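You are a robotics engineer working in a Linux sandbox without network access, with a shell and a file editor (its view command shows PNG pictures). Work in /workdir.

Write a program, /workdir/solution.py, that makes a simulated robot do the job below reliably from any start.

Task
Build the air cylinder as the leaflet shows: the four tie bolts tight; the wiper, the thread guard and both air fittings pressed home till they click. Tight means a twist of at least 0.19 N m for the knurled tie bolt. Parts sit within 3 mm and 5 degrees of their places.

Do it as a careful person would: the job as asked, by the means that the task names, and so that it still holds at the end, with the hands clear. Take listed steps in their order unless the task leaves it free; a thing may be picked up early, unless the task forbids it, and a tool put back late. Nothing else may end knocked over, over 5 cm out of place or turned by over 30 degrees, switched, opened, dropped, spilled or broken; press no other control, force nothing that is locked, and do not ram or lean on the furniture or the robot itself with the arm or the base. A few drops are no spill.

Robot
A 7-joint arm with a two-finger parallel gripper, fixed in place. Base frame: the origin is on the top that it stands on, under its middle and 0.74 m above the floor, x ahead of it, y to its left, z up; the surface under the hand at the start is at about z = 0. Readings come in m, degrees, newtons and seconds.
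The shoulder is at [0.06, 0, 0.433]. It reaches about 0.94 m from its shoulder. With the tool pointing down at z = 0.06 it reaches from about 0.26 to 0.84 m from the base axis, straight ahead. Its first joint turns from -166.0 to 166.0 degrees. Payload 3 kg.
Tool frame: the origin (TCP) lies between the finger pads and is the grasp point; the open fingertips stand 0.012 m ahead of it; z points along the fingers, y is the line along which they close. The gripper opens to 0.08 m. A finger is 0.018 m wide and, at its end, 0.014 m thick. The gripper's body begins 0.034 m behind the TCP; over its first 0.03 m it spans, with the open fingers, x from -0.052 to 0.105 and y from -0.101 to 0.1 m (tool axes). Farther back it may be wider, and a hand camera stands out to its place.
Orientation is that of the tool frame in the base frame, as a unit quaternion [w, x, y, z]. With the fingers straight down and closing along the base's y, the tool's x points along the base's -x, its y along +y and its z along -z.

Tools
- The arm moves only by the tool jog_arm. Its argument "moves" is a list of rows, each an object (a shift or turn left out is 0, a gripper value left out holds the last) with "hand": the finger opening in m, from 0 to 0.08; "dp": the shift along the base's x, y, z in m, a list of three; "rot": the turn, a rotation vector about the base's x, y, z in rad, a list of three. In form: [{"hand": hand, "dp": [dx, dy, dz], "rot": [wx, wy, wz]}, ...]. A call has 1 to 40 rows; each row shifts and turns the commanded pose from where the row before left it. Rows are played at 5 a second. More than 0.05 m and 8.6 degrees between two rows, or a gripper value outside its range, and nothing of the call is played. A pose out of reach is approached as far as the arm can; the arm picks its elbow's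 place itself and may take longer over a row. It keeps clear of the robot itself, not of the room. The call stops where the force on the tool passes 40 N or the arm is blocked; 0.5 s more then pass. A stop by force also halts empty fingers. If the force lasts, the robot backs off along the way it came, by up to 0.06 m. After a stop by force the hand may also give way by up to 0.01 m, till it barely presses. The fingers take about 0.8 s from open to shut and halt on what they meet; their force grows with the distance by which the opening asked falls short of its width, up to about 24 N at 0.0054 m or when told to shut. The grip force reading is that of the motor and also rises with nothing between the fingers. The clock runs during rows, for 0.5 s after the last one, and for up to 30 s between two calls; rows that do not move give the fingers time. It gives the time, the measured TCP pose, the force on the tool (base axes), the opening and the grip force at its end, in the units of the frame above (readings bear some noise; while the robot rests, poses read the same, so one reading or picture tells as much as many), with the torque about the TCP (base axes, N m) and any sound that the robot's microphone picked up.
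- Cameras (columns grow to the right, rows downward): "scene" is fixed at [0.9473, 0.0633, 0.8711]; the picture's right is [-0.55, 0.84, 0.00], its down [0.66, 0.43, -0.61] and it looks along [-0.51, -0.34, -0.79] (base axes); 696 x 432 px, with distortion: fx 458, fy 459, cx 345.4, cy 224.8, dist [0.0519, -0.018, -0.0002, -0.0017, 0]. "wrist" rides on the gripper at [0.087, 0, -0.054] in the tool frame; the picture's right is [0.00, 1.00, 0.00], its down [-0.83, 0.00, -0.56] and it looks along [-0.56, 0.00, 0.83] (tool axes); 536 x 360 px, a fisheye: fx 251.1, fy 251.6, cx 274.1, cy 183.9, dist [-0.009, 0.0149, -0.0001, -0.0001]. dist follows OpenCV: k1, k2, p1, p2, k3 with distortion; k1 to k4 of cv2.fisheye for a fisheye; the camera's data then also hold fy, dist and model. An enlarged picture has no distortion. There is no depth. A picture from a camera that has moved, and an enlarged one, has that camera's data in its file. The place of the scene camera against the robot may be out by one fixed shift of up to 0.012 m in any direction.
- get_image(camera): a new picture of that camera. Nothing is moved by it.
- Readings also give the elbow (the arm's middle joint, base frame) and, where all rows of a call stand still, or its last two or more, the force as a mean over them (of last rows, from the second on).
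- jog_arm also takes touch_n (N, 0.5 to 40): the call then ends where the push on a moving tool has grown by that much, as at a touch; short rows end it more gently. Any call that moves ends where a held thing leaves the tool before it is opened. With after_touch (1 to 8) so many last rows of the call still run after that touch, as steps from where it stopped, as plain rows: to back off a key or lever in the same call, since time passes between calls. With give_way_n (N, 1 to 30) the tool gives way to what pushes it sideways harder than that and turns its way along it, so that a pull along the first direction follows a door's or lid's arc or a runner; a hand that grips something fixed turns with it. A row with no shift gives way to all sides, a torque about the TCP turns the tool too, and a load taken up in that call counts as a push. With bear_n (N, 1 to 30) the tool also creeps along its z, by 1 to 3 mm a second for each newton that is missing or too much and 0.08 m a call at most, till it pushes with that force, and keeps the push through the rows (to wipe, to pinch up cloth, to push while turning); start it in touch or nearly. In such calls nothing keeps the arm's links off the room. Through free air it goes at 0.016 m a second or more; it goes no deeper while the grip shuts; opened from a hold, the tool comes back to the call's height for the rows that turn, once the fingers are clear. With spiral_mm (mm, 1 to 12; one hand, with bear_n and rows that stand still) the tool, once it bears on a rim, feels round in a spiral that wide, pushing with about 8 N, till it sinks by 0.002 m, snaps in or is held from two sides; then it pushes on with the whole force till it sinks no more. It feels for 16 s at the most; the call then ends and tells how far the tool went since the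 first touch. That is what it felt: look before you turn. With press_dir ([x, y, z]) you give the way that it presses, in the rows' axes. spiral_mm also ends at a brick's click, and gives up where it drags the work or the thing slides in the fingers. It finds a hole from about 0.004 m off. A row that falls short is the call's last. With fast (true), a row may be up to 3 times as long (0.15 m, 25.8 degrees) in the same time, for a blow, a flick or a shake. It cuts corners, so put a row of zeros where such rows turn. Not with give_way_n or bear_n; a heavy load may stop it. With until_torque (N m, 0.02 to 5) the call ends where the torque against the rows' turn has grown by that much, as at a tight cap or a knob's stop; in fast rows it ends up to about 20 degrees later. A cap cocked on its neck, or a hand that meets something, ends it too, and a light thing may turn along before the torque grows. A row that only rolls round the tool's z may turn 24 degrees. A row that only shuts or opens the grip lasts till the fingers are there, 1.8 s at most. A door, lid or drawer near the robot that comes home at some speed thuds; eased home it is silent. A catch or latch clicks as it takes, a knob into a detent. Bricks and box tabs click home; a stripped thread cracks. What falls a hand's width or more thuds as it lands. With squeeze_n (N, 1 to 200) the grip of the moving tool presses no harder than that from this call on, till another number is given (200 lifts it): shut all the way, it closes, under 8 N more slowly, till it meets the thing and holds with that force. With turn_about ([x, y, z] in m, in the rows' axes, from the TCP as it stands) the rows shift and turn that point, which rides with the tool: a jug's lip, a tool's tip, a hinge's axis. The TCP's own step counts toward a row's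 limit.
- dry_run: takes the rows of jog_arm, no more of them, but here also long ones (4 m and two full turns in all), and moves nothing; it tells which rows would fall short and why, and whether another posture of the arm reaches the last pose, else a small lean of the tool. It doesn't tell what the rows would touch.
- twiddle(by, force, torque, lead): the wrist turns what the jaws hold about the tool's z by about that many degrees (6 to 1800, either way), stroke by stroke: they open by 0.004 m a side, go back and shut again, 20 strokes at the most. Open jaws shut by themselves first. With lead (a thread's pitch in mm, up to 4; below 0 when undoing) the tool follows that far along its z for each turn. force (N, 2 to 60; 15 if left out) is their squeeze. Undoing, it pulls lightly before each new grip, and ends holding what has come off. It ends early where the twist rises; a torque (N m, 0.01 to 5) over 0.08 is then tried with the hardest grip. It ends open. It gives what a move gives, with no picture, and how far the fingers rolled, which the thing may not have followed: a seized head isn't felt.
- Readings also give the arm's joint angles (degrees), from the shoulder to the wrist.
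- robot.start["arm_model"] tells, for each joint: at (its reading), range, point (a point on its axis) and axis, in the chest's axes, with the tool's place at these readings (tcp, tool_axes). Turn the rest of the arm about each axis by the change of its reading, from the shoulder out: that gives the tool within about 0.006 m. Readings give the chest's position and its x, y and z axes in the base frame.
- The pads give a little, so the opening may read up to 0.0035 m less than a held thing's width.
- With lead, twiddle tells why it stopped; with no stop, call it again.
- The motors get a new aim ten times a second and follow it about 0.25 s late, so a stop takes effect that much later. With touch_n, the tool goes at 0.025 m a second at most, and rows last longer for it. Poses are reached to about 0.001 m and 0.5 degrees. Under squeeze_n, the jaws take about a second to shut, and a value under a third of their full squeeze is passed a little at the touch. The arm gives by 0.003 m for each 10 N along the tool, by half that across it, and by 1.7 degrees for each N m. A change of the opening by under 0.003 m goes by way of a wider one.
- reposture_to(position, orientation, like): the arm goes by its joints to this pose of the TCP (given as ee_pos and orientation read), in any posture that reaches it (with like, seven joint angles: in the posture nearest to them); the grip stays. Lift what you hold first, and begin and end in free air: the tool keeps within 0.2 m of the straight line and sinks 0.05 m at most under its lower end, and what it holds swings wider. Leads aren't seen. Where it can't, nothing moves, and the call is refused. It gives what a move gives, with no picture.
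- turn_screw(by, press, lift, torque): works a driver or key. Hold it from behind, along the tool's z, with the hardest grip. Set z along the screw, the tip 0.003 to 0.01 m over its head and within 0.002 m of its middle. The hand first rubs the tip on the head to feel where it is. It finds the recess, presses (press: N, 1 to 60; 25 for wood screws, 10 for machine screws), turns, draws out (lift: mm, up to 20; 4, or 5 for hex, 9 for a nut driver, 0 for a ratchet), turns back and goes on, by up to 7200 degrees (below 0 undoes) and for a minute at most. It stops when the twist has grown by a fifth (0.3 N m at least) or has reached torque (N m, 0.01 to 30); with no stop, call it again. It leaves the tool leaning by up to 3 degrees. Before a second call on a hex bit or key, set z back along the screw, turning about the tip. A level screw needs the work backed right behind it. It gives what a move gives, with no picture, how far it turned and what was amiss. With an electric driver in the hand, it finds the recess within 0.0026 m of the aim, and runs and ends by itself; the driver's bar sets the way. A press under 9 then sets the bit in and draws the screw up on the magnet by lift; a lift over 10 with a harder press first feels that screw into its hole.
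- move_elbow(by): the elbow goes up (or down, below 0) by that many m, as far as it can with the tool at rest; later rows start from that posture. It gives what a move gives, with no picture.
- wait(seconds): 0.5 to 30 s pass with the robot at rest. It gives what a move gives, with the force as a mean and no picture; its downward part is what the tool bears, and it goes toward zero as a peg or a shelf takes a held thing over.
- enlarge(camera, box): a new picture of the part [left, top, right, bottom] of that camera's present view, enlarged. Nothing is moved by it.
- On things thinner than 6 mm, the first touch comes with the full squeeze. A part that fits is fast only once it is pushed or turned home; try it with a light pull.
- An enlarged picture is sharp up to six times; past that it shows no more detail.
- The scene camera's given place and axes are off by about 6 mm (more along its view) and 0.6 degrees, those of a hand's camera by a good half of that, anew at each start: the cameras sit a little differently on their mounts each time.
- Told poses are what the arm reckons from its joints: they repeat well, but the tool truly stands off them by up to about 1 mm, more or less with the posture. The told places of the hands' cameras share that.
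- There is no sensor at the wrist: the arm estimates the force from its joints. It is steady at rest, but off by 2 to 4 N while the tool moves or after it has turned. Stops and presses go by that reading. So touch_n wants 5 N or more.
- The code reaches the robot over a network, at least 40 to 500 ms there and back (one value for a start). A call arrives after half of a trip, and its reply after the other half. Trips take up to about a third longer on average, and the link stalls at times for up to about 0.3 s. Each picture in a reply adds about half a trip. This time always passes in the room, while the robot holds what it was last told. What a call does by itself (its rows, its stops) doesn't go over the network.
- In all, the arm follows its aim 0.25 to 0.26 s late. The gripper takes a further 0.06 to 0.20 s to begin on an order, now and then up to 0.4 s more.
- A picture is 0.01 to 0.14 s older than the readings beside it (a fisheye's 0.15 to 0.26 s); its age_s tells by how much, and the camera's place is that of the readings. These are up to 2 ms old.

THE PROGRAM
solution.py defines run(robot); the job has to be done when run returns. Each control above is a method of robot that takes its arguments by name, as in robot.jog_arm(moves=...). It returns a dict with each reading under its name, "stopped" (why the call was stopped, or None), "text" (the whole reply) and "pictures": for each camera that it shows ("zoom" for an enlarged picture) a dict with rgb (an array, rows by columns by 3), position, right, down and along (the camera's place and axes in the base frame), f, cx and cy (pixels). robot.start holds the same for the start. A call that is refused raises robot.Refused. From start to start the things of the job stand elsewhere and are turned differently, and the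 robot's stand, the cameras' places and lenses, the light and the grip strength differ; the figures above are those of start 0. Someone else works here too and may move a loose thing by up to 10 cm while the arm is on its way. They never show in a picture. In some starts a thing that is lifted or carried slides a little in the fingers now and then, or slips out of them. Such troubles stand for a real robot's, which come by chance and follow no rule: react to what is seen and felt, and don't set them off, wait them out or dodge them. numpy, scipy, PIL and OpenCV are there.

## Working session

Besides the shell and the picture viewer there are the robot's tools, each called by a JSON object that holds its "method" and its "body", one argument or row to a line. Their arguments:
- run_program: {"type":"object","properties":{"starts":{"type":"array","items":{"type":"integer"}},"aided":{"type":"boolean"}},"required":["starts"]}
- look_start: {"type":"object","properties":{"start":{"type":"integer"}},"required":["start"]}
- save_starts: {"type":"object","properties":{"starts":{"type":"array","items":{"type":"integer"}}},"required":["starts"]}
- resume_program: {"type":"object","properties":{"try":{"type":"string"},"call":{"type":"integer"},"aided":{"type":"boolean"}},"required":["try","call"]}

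Start 0 reads:
clock: 0.0
ee_pos: [0.3822, -0.3333, 0.3419]
orientation: [0.001, 0.001, 1.0, -0.001]
contact_force: [0.0, 0.0, 0.0]
moment: [0.0, 0.0, 0.0]
opening: 0.0799
grip_force: 0.0
joint angles: [-45.8, -7.2, -0.2, 141.3, -0.1, 45.8, -45.9]
elbow: [0.089, -0.0301, 0.757]
chest position: [0.0001, -0.0001, 0.4329]
chest axes: [[1.0, -0.0002, 0.0], [0.0002, 1.0, 0.0], [0.0, 0.0, 1.0]]
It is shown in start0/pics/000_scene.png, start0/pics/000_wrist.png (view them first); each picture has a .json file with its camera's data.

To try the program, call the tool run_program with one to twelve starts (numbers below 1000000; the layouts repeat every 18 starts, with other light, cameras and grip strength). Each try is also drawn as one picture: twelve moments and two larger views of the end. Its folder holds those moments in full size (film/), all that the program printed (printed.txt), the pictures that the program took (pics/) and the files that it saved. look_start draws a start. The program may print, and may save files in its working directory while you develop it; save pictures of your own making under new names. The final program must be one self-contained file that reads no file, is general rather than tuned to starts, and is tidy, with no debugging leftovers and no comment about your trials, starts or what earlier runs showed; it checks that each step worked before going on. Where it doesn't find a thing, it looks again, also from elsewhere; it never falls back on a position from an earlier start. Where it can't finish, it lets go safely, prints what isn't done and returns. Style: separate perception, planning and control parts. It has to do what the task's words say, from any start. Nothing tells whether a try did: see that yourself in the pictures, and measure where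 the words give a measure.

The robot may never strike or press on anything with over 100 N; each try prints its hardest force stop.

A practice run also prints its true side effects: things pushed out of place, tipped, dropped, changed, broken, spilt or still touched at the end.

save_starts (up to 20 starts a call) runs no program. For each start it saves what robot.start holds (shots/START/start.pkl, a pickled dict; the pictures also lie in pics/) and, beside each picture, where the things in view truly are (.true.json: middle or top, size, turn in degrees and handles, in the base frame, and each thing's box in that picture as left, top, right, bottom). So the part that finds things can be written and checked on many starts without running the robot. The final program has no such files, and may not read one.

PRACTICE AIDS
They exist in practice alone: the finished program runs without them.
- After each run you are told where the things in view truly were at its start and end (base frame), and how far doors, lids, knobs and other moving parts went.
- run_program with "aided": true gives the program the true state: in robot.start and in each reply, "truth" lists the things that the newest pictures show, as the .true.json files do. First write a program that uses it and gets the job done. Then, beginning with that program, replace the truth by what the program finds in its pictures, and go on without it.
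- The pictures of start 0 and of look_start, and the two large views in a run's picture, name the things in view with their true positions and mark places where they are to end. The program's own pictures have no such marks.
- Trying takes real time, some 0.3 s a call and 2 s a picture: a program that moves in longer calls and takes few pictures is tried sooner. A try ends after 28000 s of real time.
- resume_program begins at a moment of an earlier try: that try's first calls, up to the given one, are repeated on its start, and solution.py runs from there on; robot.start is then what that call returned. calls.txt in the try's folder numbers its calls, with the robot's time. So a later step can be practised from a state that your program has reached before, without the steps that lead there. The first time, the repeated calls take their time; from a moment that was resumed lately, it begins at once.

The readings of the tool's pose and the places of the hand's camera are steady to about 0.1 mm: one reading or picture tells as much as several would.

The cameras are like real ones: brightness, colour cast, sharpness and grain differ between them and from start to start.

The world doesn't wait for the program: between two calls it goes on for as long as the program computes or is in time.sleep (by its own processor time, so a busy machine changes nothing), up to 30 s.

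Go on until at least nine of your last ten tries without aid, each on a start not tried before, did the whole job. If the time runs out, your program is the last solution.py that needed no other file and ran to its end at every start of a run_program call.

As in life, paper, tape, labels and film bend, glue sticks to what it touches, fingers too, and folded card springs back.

```bash
cd /workdir; ls -laR . | head -50; cat start0/pics/*.json; nproc; free -g; python3 -c "import cv2, scipy, numpy; print(cv2.__version__, scipy.__version__, numpy.__version__)"
```

```text
.:
total 16
drwxr-xr-x  4 agent agent 4096 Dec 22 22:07 .
drwxr-xr-x 22 root  root  4096 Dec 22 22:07 ..
drwxr-xr-x  2 agent agent 4096 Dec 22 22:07 pics
drwxr-xr-x  3 agent agent 4096 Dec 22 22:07 start0

./pics:
total 8
drwxr-xr-x 2 agent agent 4096 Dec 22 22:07 .
drwxr-xr-x 4 agent agent 4096 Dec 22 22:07 ..

./start0:
total 12
drwxr-xr-x 3 agent agent 4096 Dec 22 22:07 .
drwxr-xr-x 4 agent agent 4096 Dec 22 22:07 ..
drwxr-xr-x 2 agent agent 4096 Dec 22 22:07 pics

./start0/pics:
total 728
drwxr-xr-x 2 agent agent   4096 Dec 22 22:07 .
drwxr-xr-x 3 agent agent   4096 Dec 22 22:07 ..
-rw-r--r-- 1 agent agent    276 Jan  1  1970 000_scene.json
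-rw-r--r-- 1 agent agent 431719 Jan  1  1970 000_scene.png
-rw-r--r-- 1 agent agent    271 Jan  1  1970 000_wrist.json
-rw-r--r-- 1 agent agent 291061 Jan  1  1970 000_wrist.png
{"position": [0.9473, 0.0633, 0.8711], "right": [-0.5457, 0.838, 0.0], "down": [0.6613, 0.4306, -0.6141], "along": [-0.5146, -0.3351, -0.7892], "f": 458.0, "cx": 345.4, "cy": 224.8, "fy": 459.0, "dist": [0.0519, -0.018, -0.0002, -0.0017, 0], "model": "radial", "age_s": 0.082}{"position": [0.2954, -0.3339, 0.3948], "right": [0.0017, 1.0, -0.0026], "down": [0.8259, 0.0, 0.5638], "along": [0.5638, -0.0031, -0.8259], "f": 251.1, "cx": 274.1, "cy": 183.9, "fy": 251.6, "dist": [-0.009, 0.0149, -0.0001, -0.0001], "model": "fisheye", "age_s": 0.181}2
               total        used        free      shared  buff/cache   available
Mem:               3           0           3           0           0           3
Swap:              0           0           0
4.12.0 1.16.1 2.3.5
```

View /workdir/start0/pics/000_scene.png

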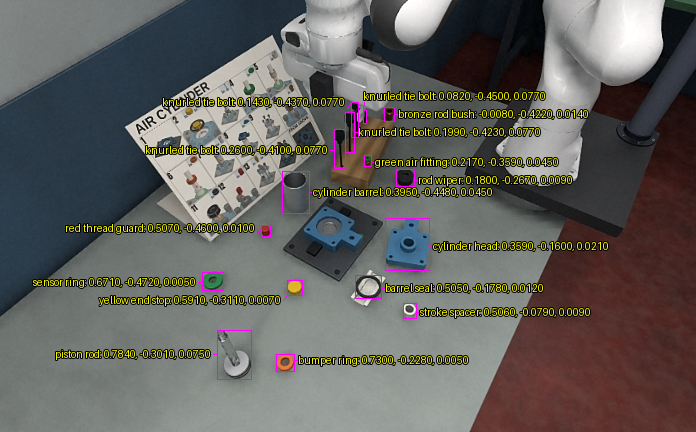

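View /workdir/start0/pics/000_wrist.png

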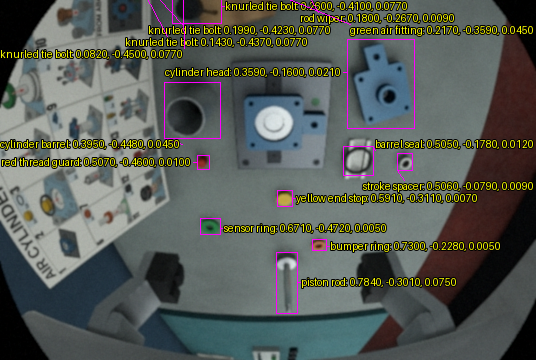

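{"method": "save_starts", "body": {
  "starts": [0,1,2,3,4,5,6,7,8,9,10,11,12,13,14,15,16,17]
}}

```text
shots/0: start.pkl, pics/000_scene.true.json, pics/000_wrist.true.json
shots/1: start.pkl, pics/000_scene.true.json, pics/000_wrist.true.json
shots/2: start.pkl, pics/000_scene.true.json, pics/000_wrist.true.json
shots/3: start.pkl, pics/000_scene.true.json, pics/000_wrist.true.json
shots/4: start.pkl, pics/000_scene.true.json, pics/000_wrist.true.json
shots/5: start.pkl, pics/000_scene.true.json, pics/000_wrist.true.json
shots/6: start.pkl, pics/000_scene.true.json, pics/000_wrist.true.json
shots/7: start.pkl, pics/000_scene.true.json, pics/000_wrist.true.json
shots/8: start.pkl, pics/000_scene.true.json, pics/000_wrist.true.json
shots/9: start.pkl, pics/000_scene.true.json, pics/000_wrist.true.json
shots/10: start.pkl, pics/000_scene.true.json, pics/000_wrist.true.json
shots/11: start.pkl, pics/000_scene.true.json, pics/000_wrist.true.json
shots/12: start.pkl, pics/000_scene.true.json, pics/000_wrist.true.json
shots/13: start.pkl, pics/000_scene.true.json, pics/000_wrist.true.json
shots/14: start.pkl, pics/000_scene.true.json, pics/000_wrist.true.json
shots/15: start.pkl, pics/000_scene.true.json, pics/000_wrist.true.json
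shots/16: start.pkl, pics/000_scene.true.json, pics/000_wrist.true.json
shots/17: start.pkl, pics/000_scene.true.json, pics/000_wrist.true.json
```

{"method": "look_start", "body": {
  "start": 1
}}

```text
clock: 0.0
ee_pos: [0.2031, 0.4235, 0.2821]
orientation: [0.0, 0.0, 1.0, -0.001]
contact_force: [0.0, 0.0, 0.0]
moment: [0.0, 0.0, 0.0]
opening: 0.0801
grip_force: 0.0
joint angles: [69.7, -2.6, 1.7, 146.8, 0.1, 35.9, 71.2]
elbow: [0.0809, 0.065, 0.7518]
chest position: [0.0, -0.0, 0.4332]
chest axes: [[1.0, 0.0, 0.0], [0.0, 1.0, 0.0], [0.0, 0.0, 1.0]]
pictures: runs/002_start1/pics/000_scene.png, runs/002_start1/pics/000_wrist.png
```

```bash
cd /workdir; ls -R shots/0; cat shots/0/pics/000_scene.true.json; echo; cat shots/0/pics/000_wrist.true.json; python3 -c "
import pickle
d=pickle.load(open('shots/0/start.pkl','rb'))
for k,v in d.items():
    if k=='pictures':
        for c,p in v.items(): print(c,{a:(b if a!='rgb' else b.shape) for a,b in p.items()})
    else: print(k,v)
"
```

```text
shots/0:
pics
start.pkl

shots/0/pics:
000_scene.json
000_scene.png
000_scene.true.json
000_wrist.json
000_wrist.png
000_wrist.true.json
{"time_s": 0.0, "things": [{"name": "barrel seal", "centre": [0.505, -0.178, 0.012], "size": [0.057, 0.057, 0.004], "yaw": -179.0, "tilt": 0, "foot_top_z": [0.01, 0.015], "box": [355, 275, 381, 298]}, {"name": "yellow end stop", "centre": [0.591, -0.311, 0.007], "size": [0.03, 0.03, 0.014], "yaw": 67.0, "tilt": 0, "foot_top_z": [0.0, 0.014], "box": [287, 280, 302, 295]}, {"name": "cylinder barrel", "centre": [0.395, -0.448, 0.045], "size": [0.057, 0.057, 0.09], "yaw": -4.0, "tilt": 0, "foot_top_z": [0.0, 0.09], "box": [282, 171, 309, 213]}, {"name": "piston rod", "centre": [0.784, -0.301, 0.075], "size": [0.049, 0.049, 0.15], "yaw": -168.0, "tilt":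 0, "foot_top_z": [0.0, 0.15], "box": [217, 330, 251, 379]}, {"name": "sensor ring", "centre": [0.671, -0.472, 0.005], "size": [0.042, 0.042, 0.009], "yaw": 78.0, "tilt": 0, "foot_top_z": [0.0, 0.009], "box": [202, 272, 223, 290]}, {"name": "stroke spacer", "centre": [0.506, -0.079, 0.009], "size": [0.026, 0.026, 0.018], "yaw": 67.0, "tilt": 0, "foot_top_z": [0.0, 0.018], "box": [403, 303, 416, 318]}, {"name": "bumper ring", "centre": [0.73, -0.228, 0.005], "size": [0.032, 0.032, 0.01], "yaw": -95.0, "tilt": 0, "foot_top_z": [0.0, 0.01], "box": [276, 354, 294, 371]}, {"name": "cylinder head", "centre": [0.359, -0.16, 0.021], "size": [0.124, 0.088, 0.041], "yaw": -158.0, "tilt": 0, "foot_top_z": [0.0, 0.041], "box": [385, 218, 429, 270]}, {"name": "bronze rod bush", "centre": [-0.008, -0.422, 0.014], "size": [0.03, 0.03, 0.028], "yaw": -109.0, "tilt": 0, "foot_top_z": [0.0, 0.028], "box": [384, 107, 394, 121]}, {"name": "knurled tie bolt", "centre": [0.26, -0.41, 0.077], "size": [0.025, 0.025, 0.145], "yaw": -167.0, "tilt": 2, "foot_top_z": [0.005, 0.15], "box": [334, 129, 345, 168]}, {"name": "knurled tie bolt", "centre": [0.199, -0.423, 0.077], "size": [0.025, 0.025, 0.145], "yaw": -167.0, "tilt": 2, "foot_top_z": [0.005, 0.15], "box": [345, 112, 354, 152]}, {"name": "knurled tie bolt", "centre": [0.143, -0.437, 0.077], "size": [0.025, 0.025, 0.145], "yaw": -167.0, "tilt": 2, "foot_top_z": [0.005, 0.15], "box": [351, 102, 358, 137]}, {"name": "knurled tie bolt", "centre": [0.082, -0.45, 0.077], "size": [0.025, 0.025, 0.145], "yaw": -167.0, "tilt": 2, "foot_top_z": [0.005, 0.15], "box": [363, 110, 366, 123]}, {"name": "rod wiper", "centre": [0.18, -0.267, 0.009], "size": [0.044, 0.044, 0.018], "yaw": 95.0, "tilt": 0, "foot_top_z": [0.0, 0.018], "box": [396, 169, 414, 186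]}, {"name": "red thread guard", "centre": [0.507, -0.46, 0.01], "size": [0.019, 0.019, 0.02], "yaw": -45.0, "tilt": 0, "foot_top_z": [0.0, 0.02], "box": [261, 225, 270, 236]}, {"name": "green air fitting", "centre": [0.217, -0.359, 0.045], "size": [0.017, 0.017, 0.032], "yaw": -167.0, "tilt": 0, "foot_top_z": [0.029, 0.061], "box": [364, 155, 371, 166]}]}
{"time_s": 0.0, "things": [{"name": "barrel seal", "centre": [0.505, -0.178, 0.012], "size": [0.057, 0.057, 0.004], "yaw": -179.0, "tilt": 0, "foot_top_z": [0.01, 0.015], "box": [343, 146, 373, 175]}, {"name": "yellow end stop", "centre": [0.591, -0.311, 0.007], "size": [0.03, 0.03, 0.014], "yaw": 67.0, "tilt": 0, "foot_top_z": [0.0, 0.014], "box": [277, 190, 292, 206]}, {"name": "cylinder barrel", "centre": [0.395, -0.448, 0.045], "size": [0.057, 0.057, 0.09], "yaw": -4.0, "tilt": 0, "foot_top_z": [0.0, 0.09], "box": [164, 82, 220, 138]}, {"name": "piston rod", "centre": [0.784, -0.301, 0.075], "size": [0.049, 0.049, 0.15], "yaw": -168.0, "tilt": 0, "foot_top_z": [0.0, 0.15], "box": [276, 252, 297, 313]}, {"name": "sensor ring", "centre": [0.671, -0.472, 0.005], "size": [0.042, 0.042, 0.009], "yaw": 78.0, "tilt": 0, "foot_top_z": [0.0, 0.009], "box": [200, 218, 220, 234]}, {"name": "stroke spacer", "centre": [0.506, -0.079, 0.009], "size": [0.026, 0.026, 0.018], "yaw": 67.0, "tilt": 0, "foot_top_z": [0.0, 0.018], "box": [397, 153, 412, 170]}, {"name": "bumper ring", "centre": [0.73, -0.228, 0.005], "size": [0.032, 0.032, 0.01], "yaw": -95.0, "tilt": 0, "foot_top_z": [0.0, 0.01], "box": [312, 239, 326, 250]}, {"name": "cylinder head", "centre": [0.359, -0.16, 0.021], "size": [0.124, 0.088, 0.041], "yaw": -158.0, "tilt": 0, "foot_top_z": [0.0, 0.041], "box": [347, 39, 414, 128]}, {"name": "bronze rod bush", "centre": [-0.008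, -0.422, 0.014], "size": [0.03, 0.03, 0.028], "yaw": -109.0, "tilt": 0, "foot_top_z": [0.0, 0.028]}, {"name": "knurled tie bolt", "centre": [0.26, -0.41, 0.077], "size": [0.025, 0.025, 0.145], "yaw": -167.0, "tilt": 2, "foot_top_z": [0.005, 0.15], "box": [172, -9, 221, 23]}, {"name": "knurled tie bolt", "centre": [0.199, -0.423, 0.077], "size": [0.025, 0.025, 0.145], "yaw": -167.0, "tilt": 2, "foot_top_z": [0.005, 0.15], "box": [148, -69, 216, -13]}, {"name": "knurled tie bolt", "centre": [0.143, -0.437, 0.077], "size": [0.025, 0.025, 0.145], "yaw": -167.0, "tilt": 2, "foot_top_z": [0.005, 0.15], "box": [125, -101, 210, -43]}, {"name": "knurled tie bolt", "centre": [0.082, -0.45, 0.077], "size": [0.025, 0.025, 0.145], "yaw": -167.0, "tilt": 2, "foot_top_z": [0.005, 0.15], "box": [180, -97, 189, -91]}, {"name": "rod wiper", "centre": [0.18, -0.267, 0.009], "size": [0.044, 0.044, 0.018], "yaw": 95.0, "tilt": 0, "foot_top_z": [0.0, 0.018], "box": [300, -53, 337, -20]}, {"name": "red thread guard", "centre": [0.507, -0.46, 0.01], "size": [0.019, 0.019, 0.02], "yaw": -45.0, "tilt": 0, "foot_top_z": [0.0, 0.02], "box": [197, 155, 209, 169]}, {"name": "green air fitting", "centre": [0.217, -0.359, 0.045], "size": [0.017, 0.017, 0.032], "yaw": -167.0, "tilt": 0, "foot_top_z": [0.029, 0.061], "box": [243, -29, 259, -13]}]}stopped None
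text clock: 0.0
ee_pos: [0.3822, -0.3333, 0.3419]
orientation: [0.001, 0.001, 1.0, -0.001]
contact_force: [0.0, 0.0, 0.0]
moment: [0.0, 0.0, 0.0]
opening: 0.0799
grip_force: 0.0
joint angles: [-45.8, -7.2, -0.2, 141.3, -0.1, 45.8, -45.9]
elbow: [0.089, -0.0301, 0.757]
chest position: [0.0001, -0.0001, 0.4329]
chest axes: [[1.0, -0.0002, 0.0], [0.0002, 1.0, 0.0], [0.0, 0.0, 1.0]]
clock 0.0
ee_pos [0.3822, -0.3333, 0.3419]
orientation [0.001, 0.001, 1.0, -0.001]
contact_force [0.0, 0.0, 0.0]
moment [0.0, 0.0, 0.0]
opening 0.0799
grip_force 0.0
joint angles [-45.8, -7.2, -0.2, 141.3, -0.1, 45.8, -45.9]
elbow [0.089, -0.0301, 0.757]
chest position [0.0001, -0.0001, 0.4329]
chest axes [[1.0, -0.0002, 0.0], [0.0002, 1.0, 0.0], [0.0, 0.0, 1.0]]
scene {'position': array([0.9473, 0.0633, 0.8711]), 'right': array([-0.5457,  0.838 ,  0.    ]), 'down': array([ 0.6613,  0.4306, -0.6141]), 'along': array([-0.5146, -0.3351, -0.7892]), 'f': 458.0, 'cx': 345.4, 'cy': 224.8, 'fy': 459.0, 'dist': array([ 0.0519, -0.018 , -0.0002, -0.0017,  0.    ]), 'model': 'radial', 'age_s': 0.082, 'rgb': (432, 696, 3)}
wrist {'position': array([ 0.2954, -0.3339,  0.3948]), 'right': array([ 0.0017,  1.    , -0.0026]), 'down': array([0.8259, 0.    , 0.5638]), 'along': array([ 0.5638, -0.0031, -0.8259]), 'f': 251.1, 'cx': 274.1, 'cy': 183.9, 'fy': 251.6, 'dist': array([-0.009 ,  0.0149, -0.0001, -0.0001]), 'model': 'fisheye', 'age_s': 0.181, 'rgb': (360, 536, 3)}
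arm_model {'at': [-45.79, -7.21, -0.17, 141.33, -0.06, 45.77, -45.86], 'range': [[-164.0, 164.0], [-99.0, 99.0], [-164.0, 164.0], [6.0, 174.0], [-164.0, 164.0], [-33.0, 179.0], [-209.0, 119.0]], 'point': [[0.06, 0.0, 0.0], [0.06, 0.0, 0.0], [0.0324, 0.0284, 0.3135], [0.0893, -0.0304, 0.3239], [0.3209, -0.2698, 0.1158], [0.3209, -0.2698, 0.1158], [0.3822, -0.3332, 0.009]], 'axis': [[0.0, 0.0, 1.0], [0.7168, 0.6973, 0.0], [-0.0875, 0.0899, 0.9921], [0.7188, 0.6952, 0.0004], [0.4993, -0.5159, -0.6962], [0.7183, 0.6957, -0.0004], [0.001, -0.0016, -1.0]], 'slides': [False, False, False, False, False, False, False], 'tcp': [0.3823, -0.3333, -0.091], 'tool_axes': [[-1.0, 0.001, -0.001], [0.001, 1.0, -0.0016], [0.001, -0.0016, -1.0]]}
```

View /workdir/runs/002_start1/pics/000_scene.png

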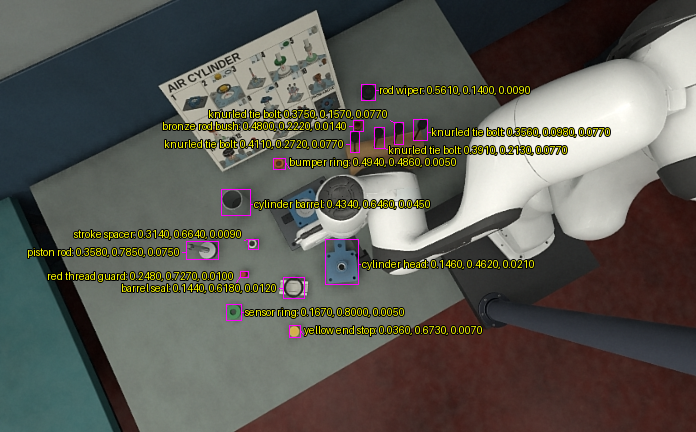

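View /workdir/runs/002_start1/pics/000_wrist.png

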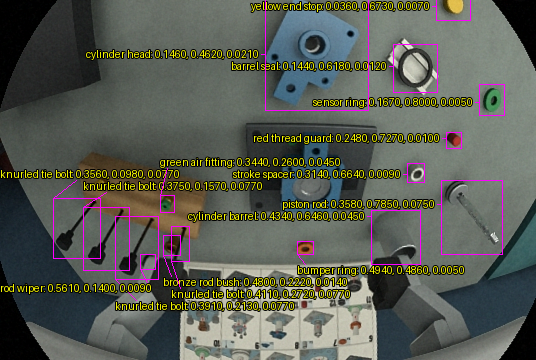

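```bash
cd /workdir; mkdir -p dev; cat > dev/mont.py <<'E'
import sys,cv2,numpy as np
def mont(files,out,cols=3,scale=1.0):
    ims=[cv2.imread(f) if isinstance(f,str) else f for f in files]
    ims=[cv2.resize(i,None,fx=scale,fy=scale,interpolation=cv2.INTER_AREA if scale<1 else cv2.INTER_CUBIC) for i in ims]
    h=max(i.shape[0] for i in ims);w=max(i.shape[1] for i in ims)
    rows=(len(ims)+cols-1)//cols
    M=np.zeros((rows*h,cols*w,3),np.uint8)
    for k,i in enumerate(ims):
        M[k//cols*h:k//cols*h+i.shape[0],k%cols*w:k%cols*w+i.shape[1]]=i
    cv2.imwrite(out,M)
if __name__=='__main__':
    mont(sys.argv[4:],sys.argv[1],int(sys.argv[2]),float(sys.argv[3]))
E
python3 dev/mont.py pics/m1.png 3 0.9 shots/{0,1,2,3,4,5,6,7,8}/pics/000_scene.png
python3 dev/mont.py pics/m2.png 3 0.9 shots/{9,10,11,12,13,14,15,16,17}/pics/000_scene.png
cat > solution.py <<'E'
import numpy as np
def run(robot):
    print(dir(robot))
    for box in ([120,30,330,245],[130,90,230,190],[190,40,290,140],[170,140,270,240],[230,90,330,190],[270,180,390,290],[320,90,410,190]):
        r=robot.enlarge(camera='scene',box=box)
        print(r['text'], {k:(v if k!='rgb' else v.shape) for k,v in r['pictures']['zoom'].items()})
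        print(r.get('truth'))
E
```

```text
(no output)
```

{"method": "run_program", "body": {
  "starts": [0],
  "aided": true
}}

```text
start 0: the program ran to its end; ended at 1 s after 7 calls; force stops 0; side effects: none; picture: runs/003_start0/film.png
truly, at the start (base frame, m): barrel seal middle [0.505, -0.178, 0.012], turned -179.0 degrees; yellow end stop middle [0.591, -0.311, 0.007], turned 67.0 degrees; cylinder barrel middle [0.395, -0.448, 0.045], turned -4.0 degrees; piston rod middle [0.784, -0.301, 0.075], turned -168.0 degrees; sensor ring middle [0.671, -0.472, 0.005], turned 78.0 degrees; stroke spacer middle [0.506, -0.079, 0.009], turned 67.0 degrees; bumper ring middle [0.73, -0.228, 0.005], turned -95.0 degrees; cylinder head middle [0.359, -0.16, 0.021], turned -158.0 degrees; bronze rod bush middle [-0.008, -0.422, 0.014], turned -109.0 degrees; knurled tie bolt middle [0.26, -0.41, 0.077], turned -167.0 degrees; knurled tie bolt middle [0.199, -0.423, 0.077], turned -167.0 degrees; knurled tie bolt middle [0.143, -0.437, 0.077], turned -167.0 degrees; knurled tie bolt middle [0.082, -0.45, 0.077], turned -167.0 degrees; rod wiper middle [0.18, -0.267, 0.009], turned 95.0 degrees; red thread guard middle [0.507, -0.46, 0.01], turned -45.0 degrees; green air fitting middle [0.217, -0.359, 0.045], turned -167.0 degrees
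truly, at the end (base frame, m): barrel seal middle [0.505, -0.178, 0.012], turned -179.0 degrees; yellow end stop middle [0.591, -0.311, 0.007], turned 67.0 degrees; cylinder barrel middle [0.395, -0.448, 0.045], turned -4.0 degrees; piston rod middle [0.784, -0.301, 0.075], turned -168.0 degrees; sensor ring middle [0.671, -0.472, 0.005], turned 78.0 degrees; stroke spacer middle [0.506, -0.079, 0.009], turned 67.0 degrees; bumper ring middle [0.73, -0.228, 0.005], turned -95.0 degrees; cylinder head middle [0.359, -0.16, 0.021], turned -158.0 degrees; bronze rod bush middle [-0.008, -0.422, 0.014], turned -109.0 degrees; knurled tie bolt middle [0.26, -0.41, 0.077], turned -167.0 degrees; knurled tie bolt middle [0.199, -0.423, 0.077], turned -167.0 degrees; knurled tie bolt middle [0.143, -0.437, 0.077], turned -167.0 degrees; knurled tie bolt middle [0.082, -0.45, 0.077], turned -167.0 degrees; rod wiper middle [0.18, -0.267, 0.009], turned 95.0 degrees; red thread guard middle [0.507, -0.46, 0.01], turned -45.0 degrees; green air fitting middle [0.217, -0.359, 0.045], turned -167.0 degrees
.    ]), 'down': array([ 0.6613,  0.4306, -0.6141]), 'along': array([-0.5146, -0.3351, -0.7892]), 'f': 2003.8, 'cx': 262.1, 'cy': 585.8, 'age_s': 0.098, 'rgb': (434, 696, 3)}
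[{'name': 'barrel seal', 'centre': [0.505, -0.178, 0.012], 'size': [0.057, 0.057, 0.004], 'yaw': -179.0, 'tilt': 0, 'foot_top_z': [0.01, 0.015]}, {'name': 'yellow end stop', 'centre': [0.591, -0.311, 0.007], 'size': [0.03, 0.03, 0.014], 'yaw': 67.0, 'tilt': 0, 'foot_top_z': [0.0, 0.014]}, {'name': 'cylinder barrel', 'centre': [0.395, -0.448, 0.045], 'size': [0.057, 0.057, 0.09], 'yaw': -4.0, 'tilt': 0, 'foot_top_z': [0.0, 0.09]}, {'name': 'piston rod', 'centre': [0.784, -0.301, 0.075], 'size': [0.049, 0.049, 0.15], 'yaw': -168.0, 'tilt': 0, 'foot_top_z': [0.0, 0.15]}, {'name': 'sensor ring', 'centre': [0.671, -0.472, 0.005], 'size': [0.042, 0.042, 0.009], 'yaw': 78.0, 'tilt': 0, 'foot_top_z': [0.0, 0.009]}, {'name': 'stroke spacer', 'centre': [0.506, -0.079, 0.009], 'size': [0.026, 0.026, 0.018], 'yaw': 67.0, 'tilt': 0, 'foot_top_z': [0.0, 0.018]}, {'name': 'bumper ring', 'centre': [0.73, -0.228, 0.005], 'size': [0.032, 0.032, 0.01], 'yaw': -95.0, 'tilt': 0, 'foot_top_z': [0.0, 0.01]}, {'name': 'cylinder head', 'centre': [0.359, -0.16, 0.021], 'size': [0.124, 0.088, 0.041], 'yaw': -158.0, 'tilt': 0, 'foot_top_z': [0.0, 0.041]}, {'name': 'bronze rod bush', 'centre': [-0.008, -0.422, 0.014], 'size': [0.03, 0.03, 0.028], 'yaw': -109.0, 'tilt': 0, 'foot_top_z': [0.0, 0.028]}, {'name': 'knurled tie bolt', 'centre': [0.26, -0.41, 0.077], 'size': [0.025, 0.025, 0.145], 'yaw': -167.0, 'tilt': 2, 'foot_top_z': [0.005, 0.15]}, {'name': 'knurled tie bolt', 'centre': [0.199, -0.423, 0.077], 'size': [0.025, 0.025, 0.145], 'yaw': -167.0, 'tilt': 2, 'foot_top_z': [0.005, 0.15]}, {'name': 'knurled tie bolt', 'centre': [0.143, -0.437, 0.077], 'size': [0.025, 0.025, 0.145], 'yaw': -167.0, 'tilt': 2, 'foot_top_z': [0.005, 0.15]}, {'name': 'knurled tie bolt', 'centre': [0.082, -0.45, 0.077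], 'size': [0.025, 0.025, 0.145], 'yaw': -167.0, 'tilt': 2, 'foot_top_z': [0.005, 0.15]}, {'name': 'rod wiper', 'centre': [0.18, -0.267, 0.009], 'size': [0.044, 0.044, 0.018], 'yaw': 95.0, 'tilt': 0, 'foot_top_z': [0.0, 0.018]}, {'name': 'red thread guard', 'centre': [0.507, -0.46, 0.01], 'size': [0.019, 0.019, 0.02], 'yaw': -45.0, 'tilt': 0, 'foot_top_z': [0.0, 0.02]}, {'name': 'green air fitting', 'centre': [0.217, -0.359, 0.045], 'size': [0.017, 0.017, 0.032], 'yaw': -167.0, 'tilt': 0, 'foot_top_z': [0.029, 0.061]}]
```

View /workdir/pics/m1.png

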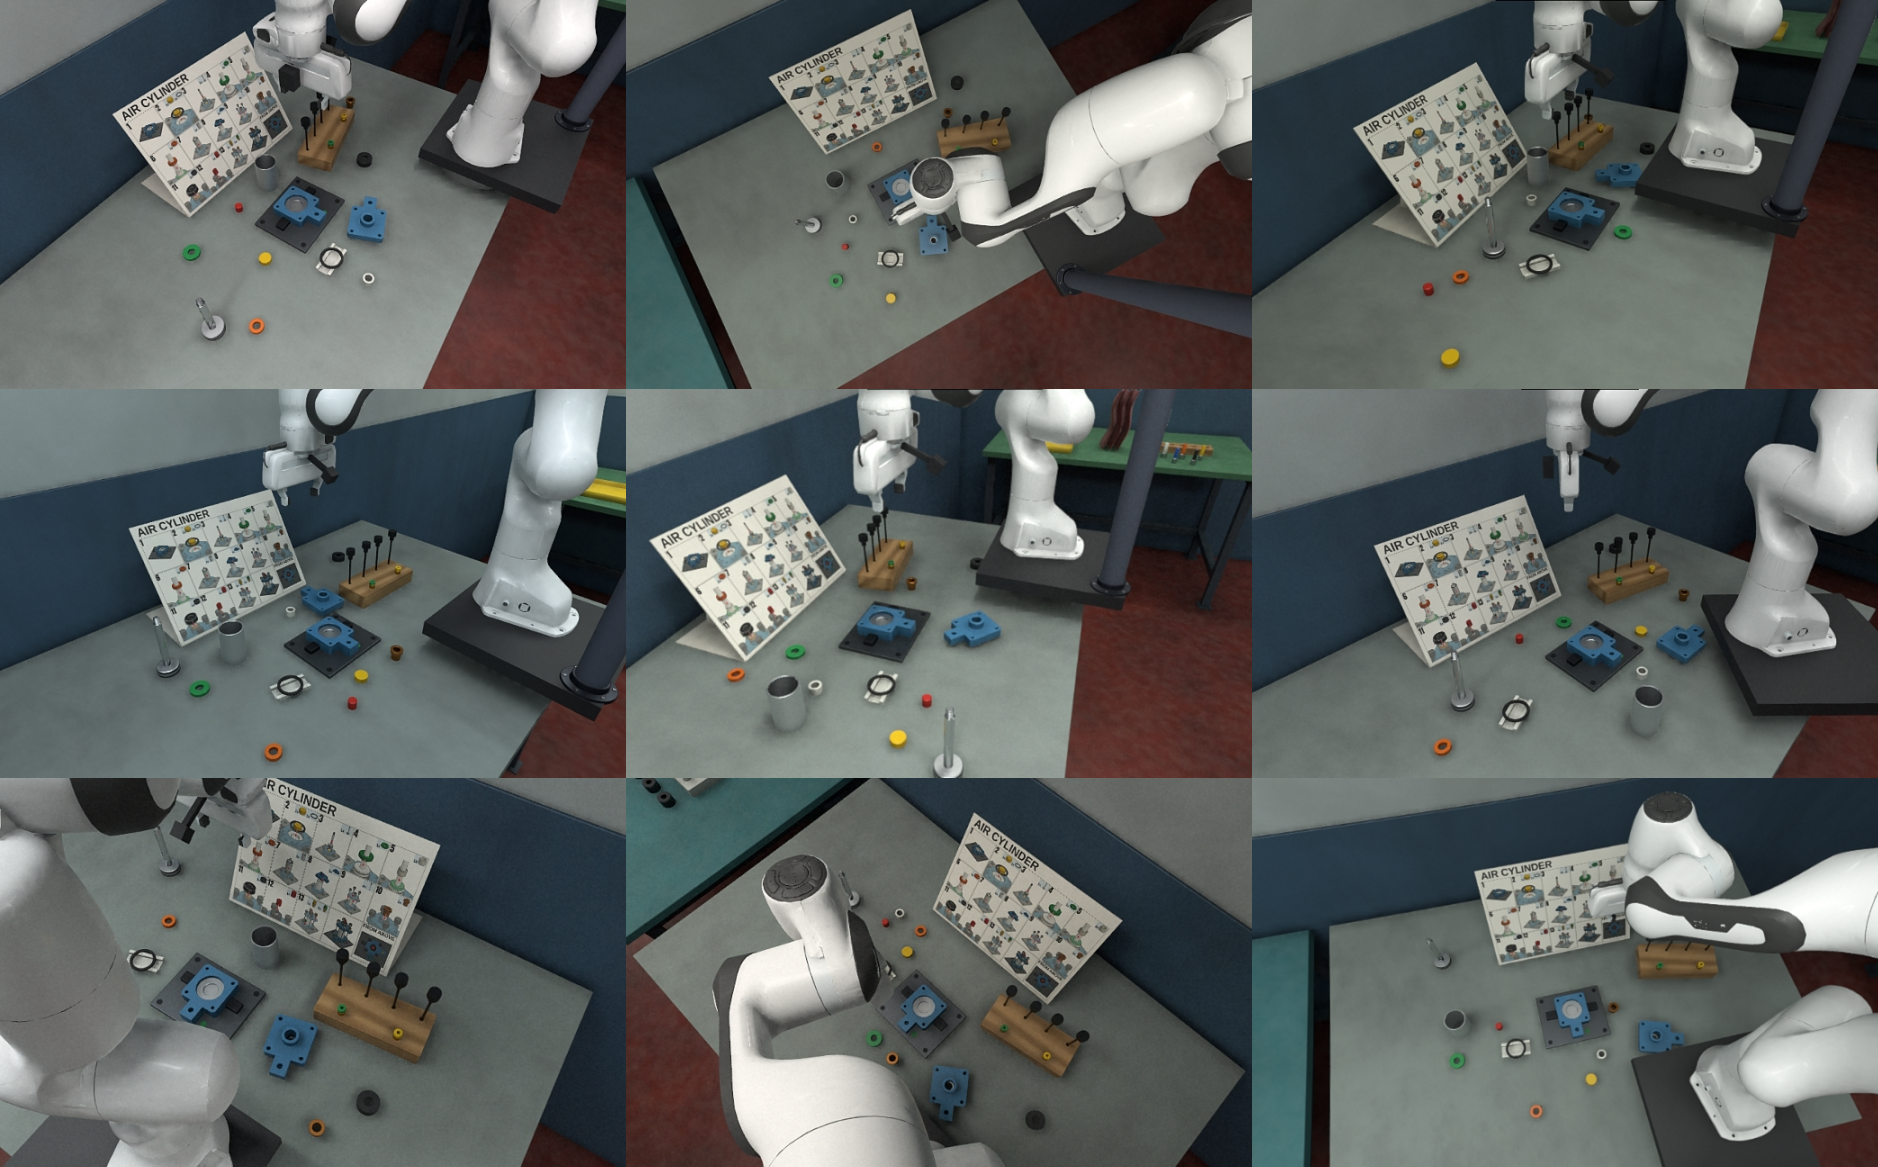

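View /workdir/pics/m2.png

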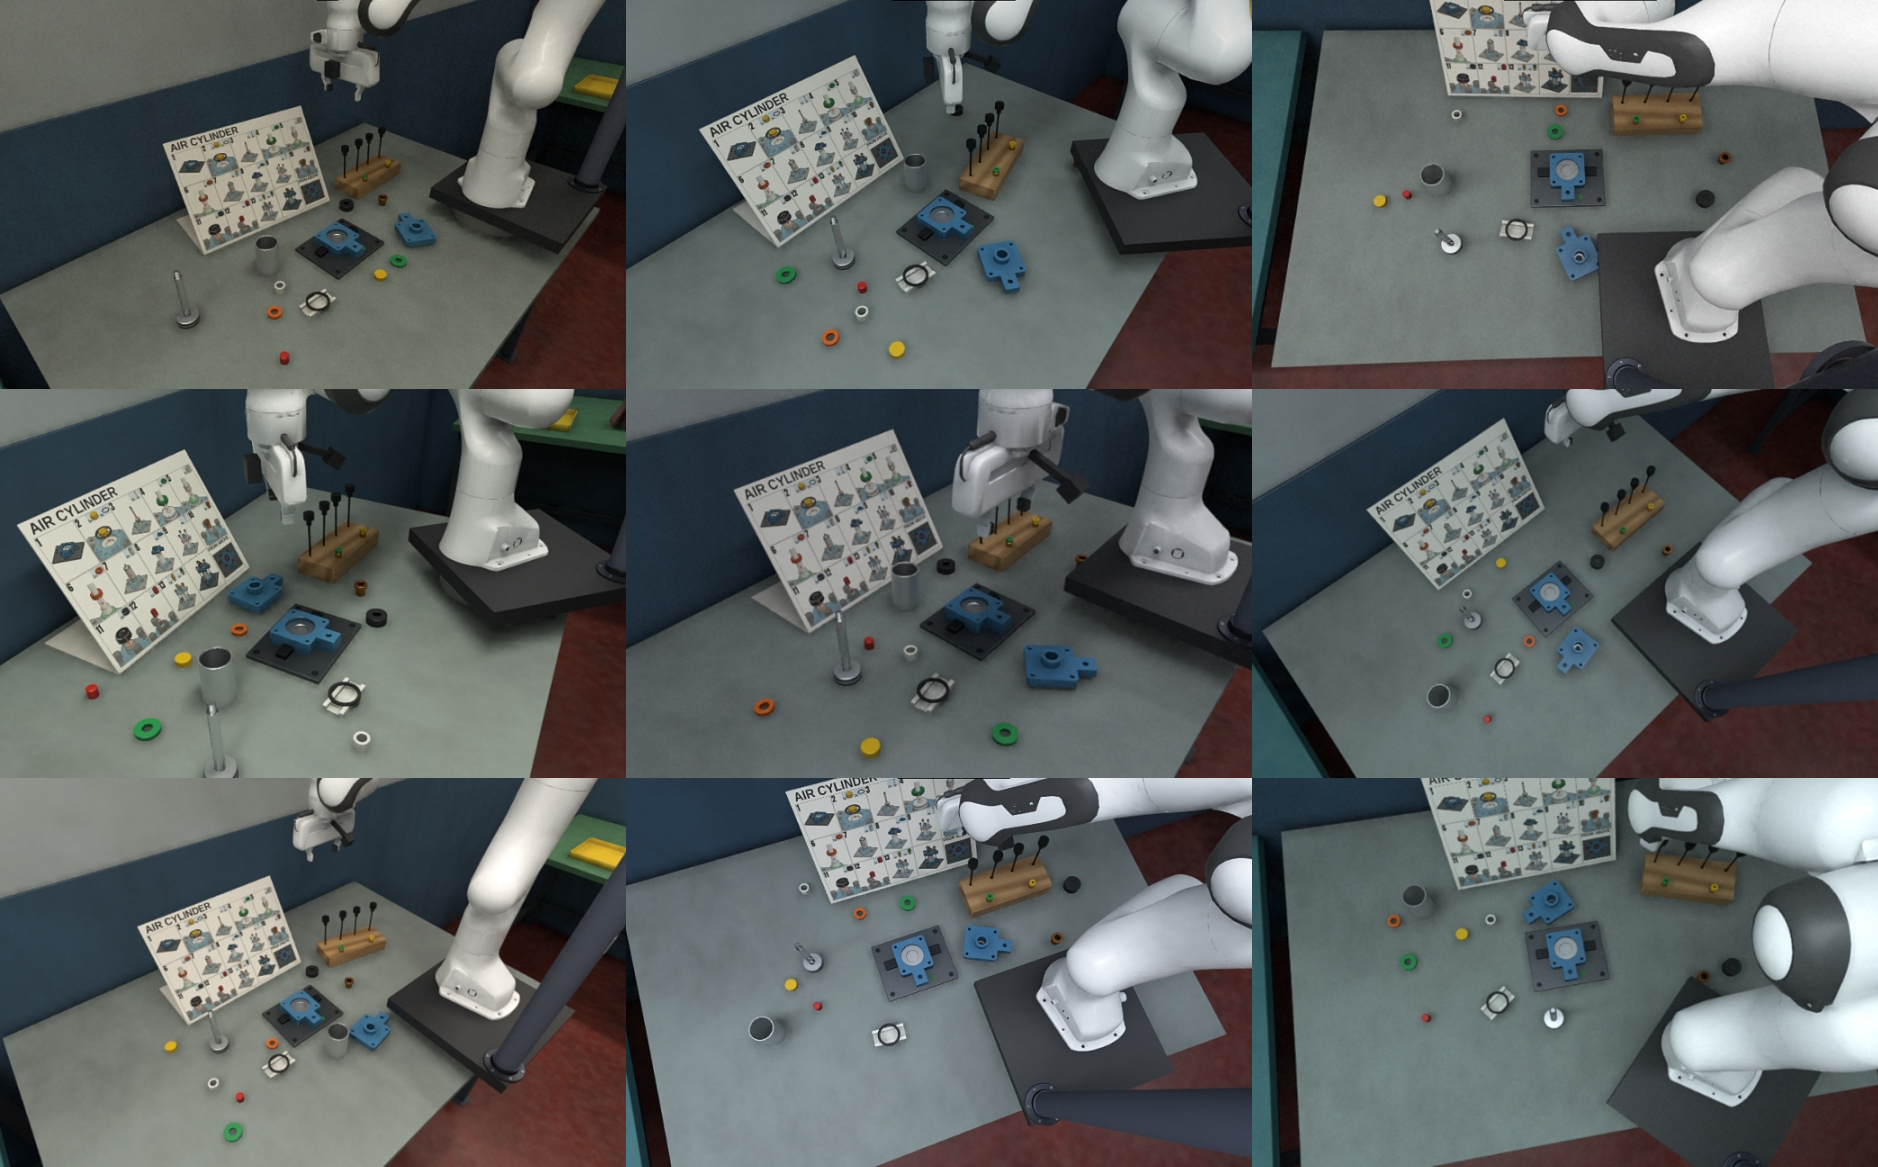

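```bash
cd /workdir; ls -R runs/003_start0 | head -60; head -c 1500 runs/003_start0/printed.txt; cat runs/003_start0/calls.txt
```

```text
runs/003_start0:
calls.txt
film
film.png
pics
printed.txt
solution.py

runs/003_start0/film:
00_0s.png
01_0s.png
02_0s.png
03_0s.png
04_0s.png
05_0s.png
06_1s.png
07_1s.png
08_1s.png
09_1s.png
10_1s.png
11_1s.png

runs/003_start0/pics:
000_scene.json
000_scene.png
000_wrist.json
000_wrist.png
001_zoom.json
001_zoom.png
002_zoom.json
002_zoom.png
003_zoom.json
003_zoom.png
004_zoom.json
004_zoom.png
005_zoom.json
005_zoom.png
006_zoom.json
006_zoom.png
007_zoom.json
007_zoom.png
['Refused', '__class__', '__delattr__', '__dict__', '__dir__', '__doc__', '__eq__', '__firstlineno__', '__format__', '__ge__', '__getattr__', '__getattribute__', '__getstate__', '__gt__', '__hash__', '__init__', '__init_subclass__', '__le__', '__lt__', '__module__', '__ne__', '__new__', '__reduce__', '__reduce_ex__', '__repr__', '__setattr__', '__sizeof__', '__static_attributes__', '__str__', '__subclasshook__', '__weakref__', '_answer', '_n', 'start']
2.04 times; it has an f, cx and cy of its own {'position': array([0.9473, 0.0633, 0.8711]), 'right': array([-0.5457,  0.838 ,  0.    ]), 'down': array([ 0.6613,  0.4306, -0.6141]), 'along': array([-0.5146, -0.3351, -0.7892]), 'f': 934.7, 'cx': 590.1, 'cy': 393.0, 'age_s': 0.109, 'rgb': (434, 696, 3)}
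[{'name': 'barrel seal', 'centre': [0.505, -0.178, 0.012], 'size': [0.057, 0.057, 0.004], 'yaw': -179.0, 'tilt': 0, 'foot_top_z': [0.01, 0.015]}, {'name': 'yellow end stop', 'centre': [0.591, -0.311, 0.007], 'size': [0.03, 0.03, 0.014], 'yaw': 67.0, 'tilt': 0, 'foot_top_z': [0.0, 0.014]}, {'name': 'cylinder barrel', 'centre': [0.395, -0.448, 0.045], 'size': [0.057, 0.057, 0.09], 'yaw': -4.0, 'tilt': 0, 'foot_top_z': [0.0, 0.09]}, {'name': 'piston rod', 'centre': [0.784, -0.301, 0.075], 'size': [0.049, 0.049, 0.15], 'yaw': -168.0, 'tilt': 0, 'foot_top_z': [0.0, 0.15]}, {'name': 'sensor ring', 'centre': [0.671, -0.472, 0.005], 'size': [0.042, 0.042, 0.009], 'yaw': 78.0, 'tilt': 0, 'foot_top_z': [0.0, 0.009]}, {'name': 'stroke spacer'1 0.1 s enlarge
2 0.2 s enlarge
3 0.3 s enlarge
4 0.4 s enlarge
5 0.6 s enlarge
6 0.7 s enlarge
7 0.8 s enlarge
```

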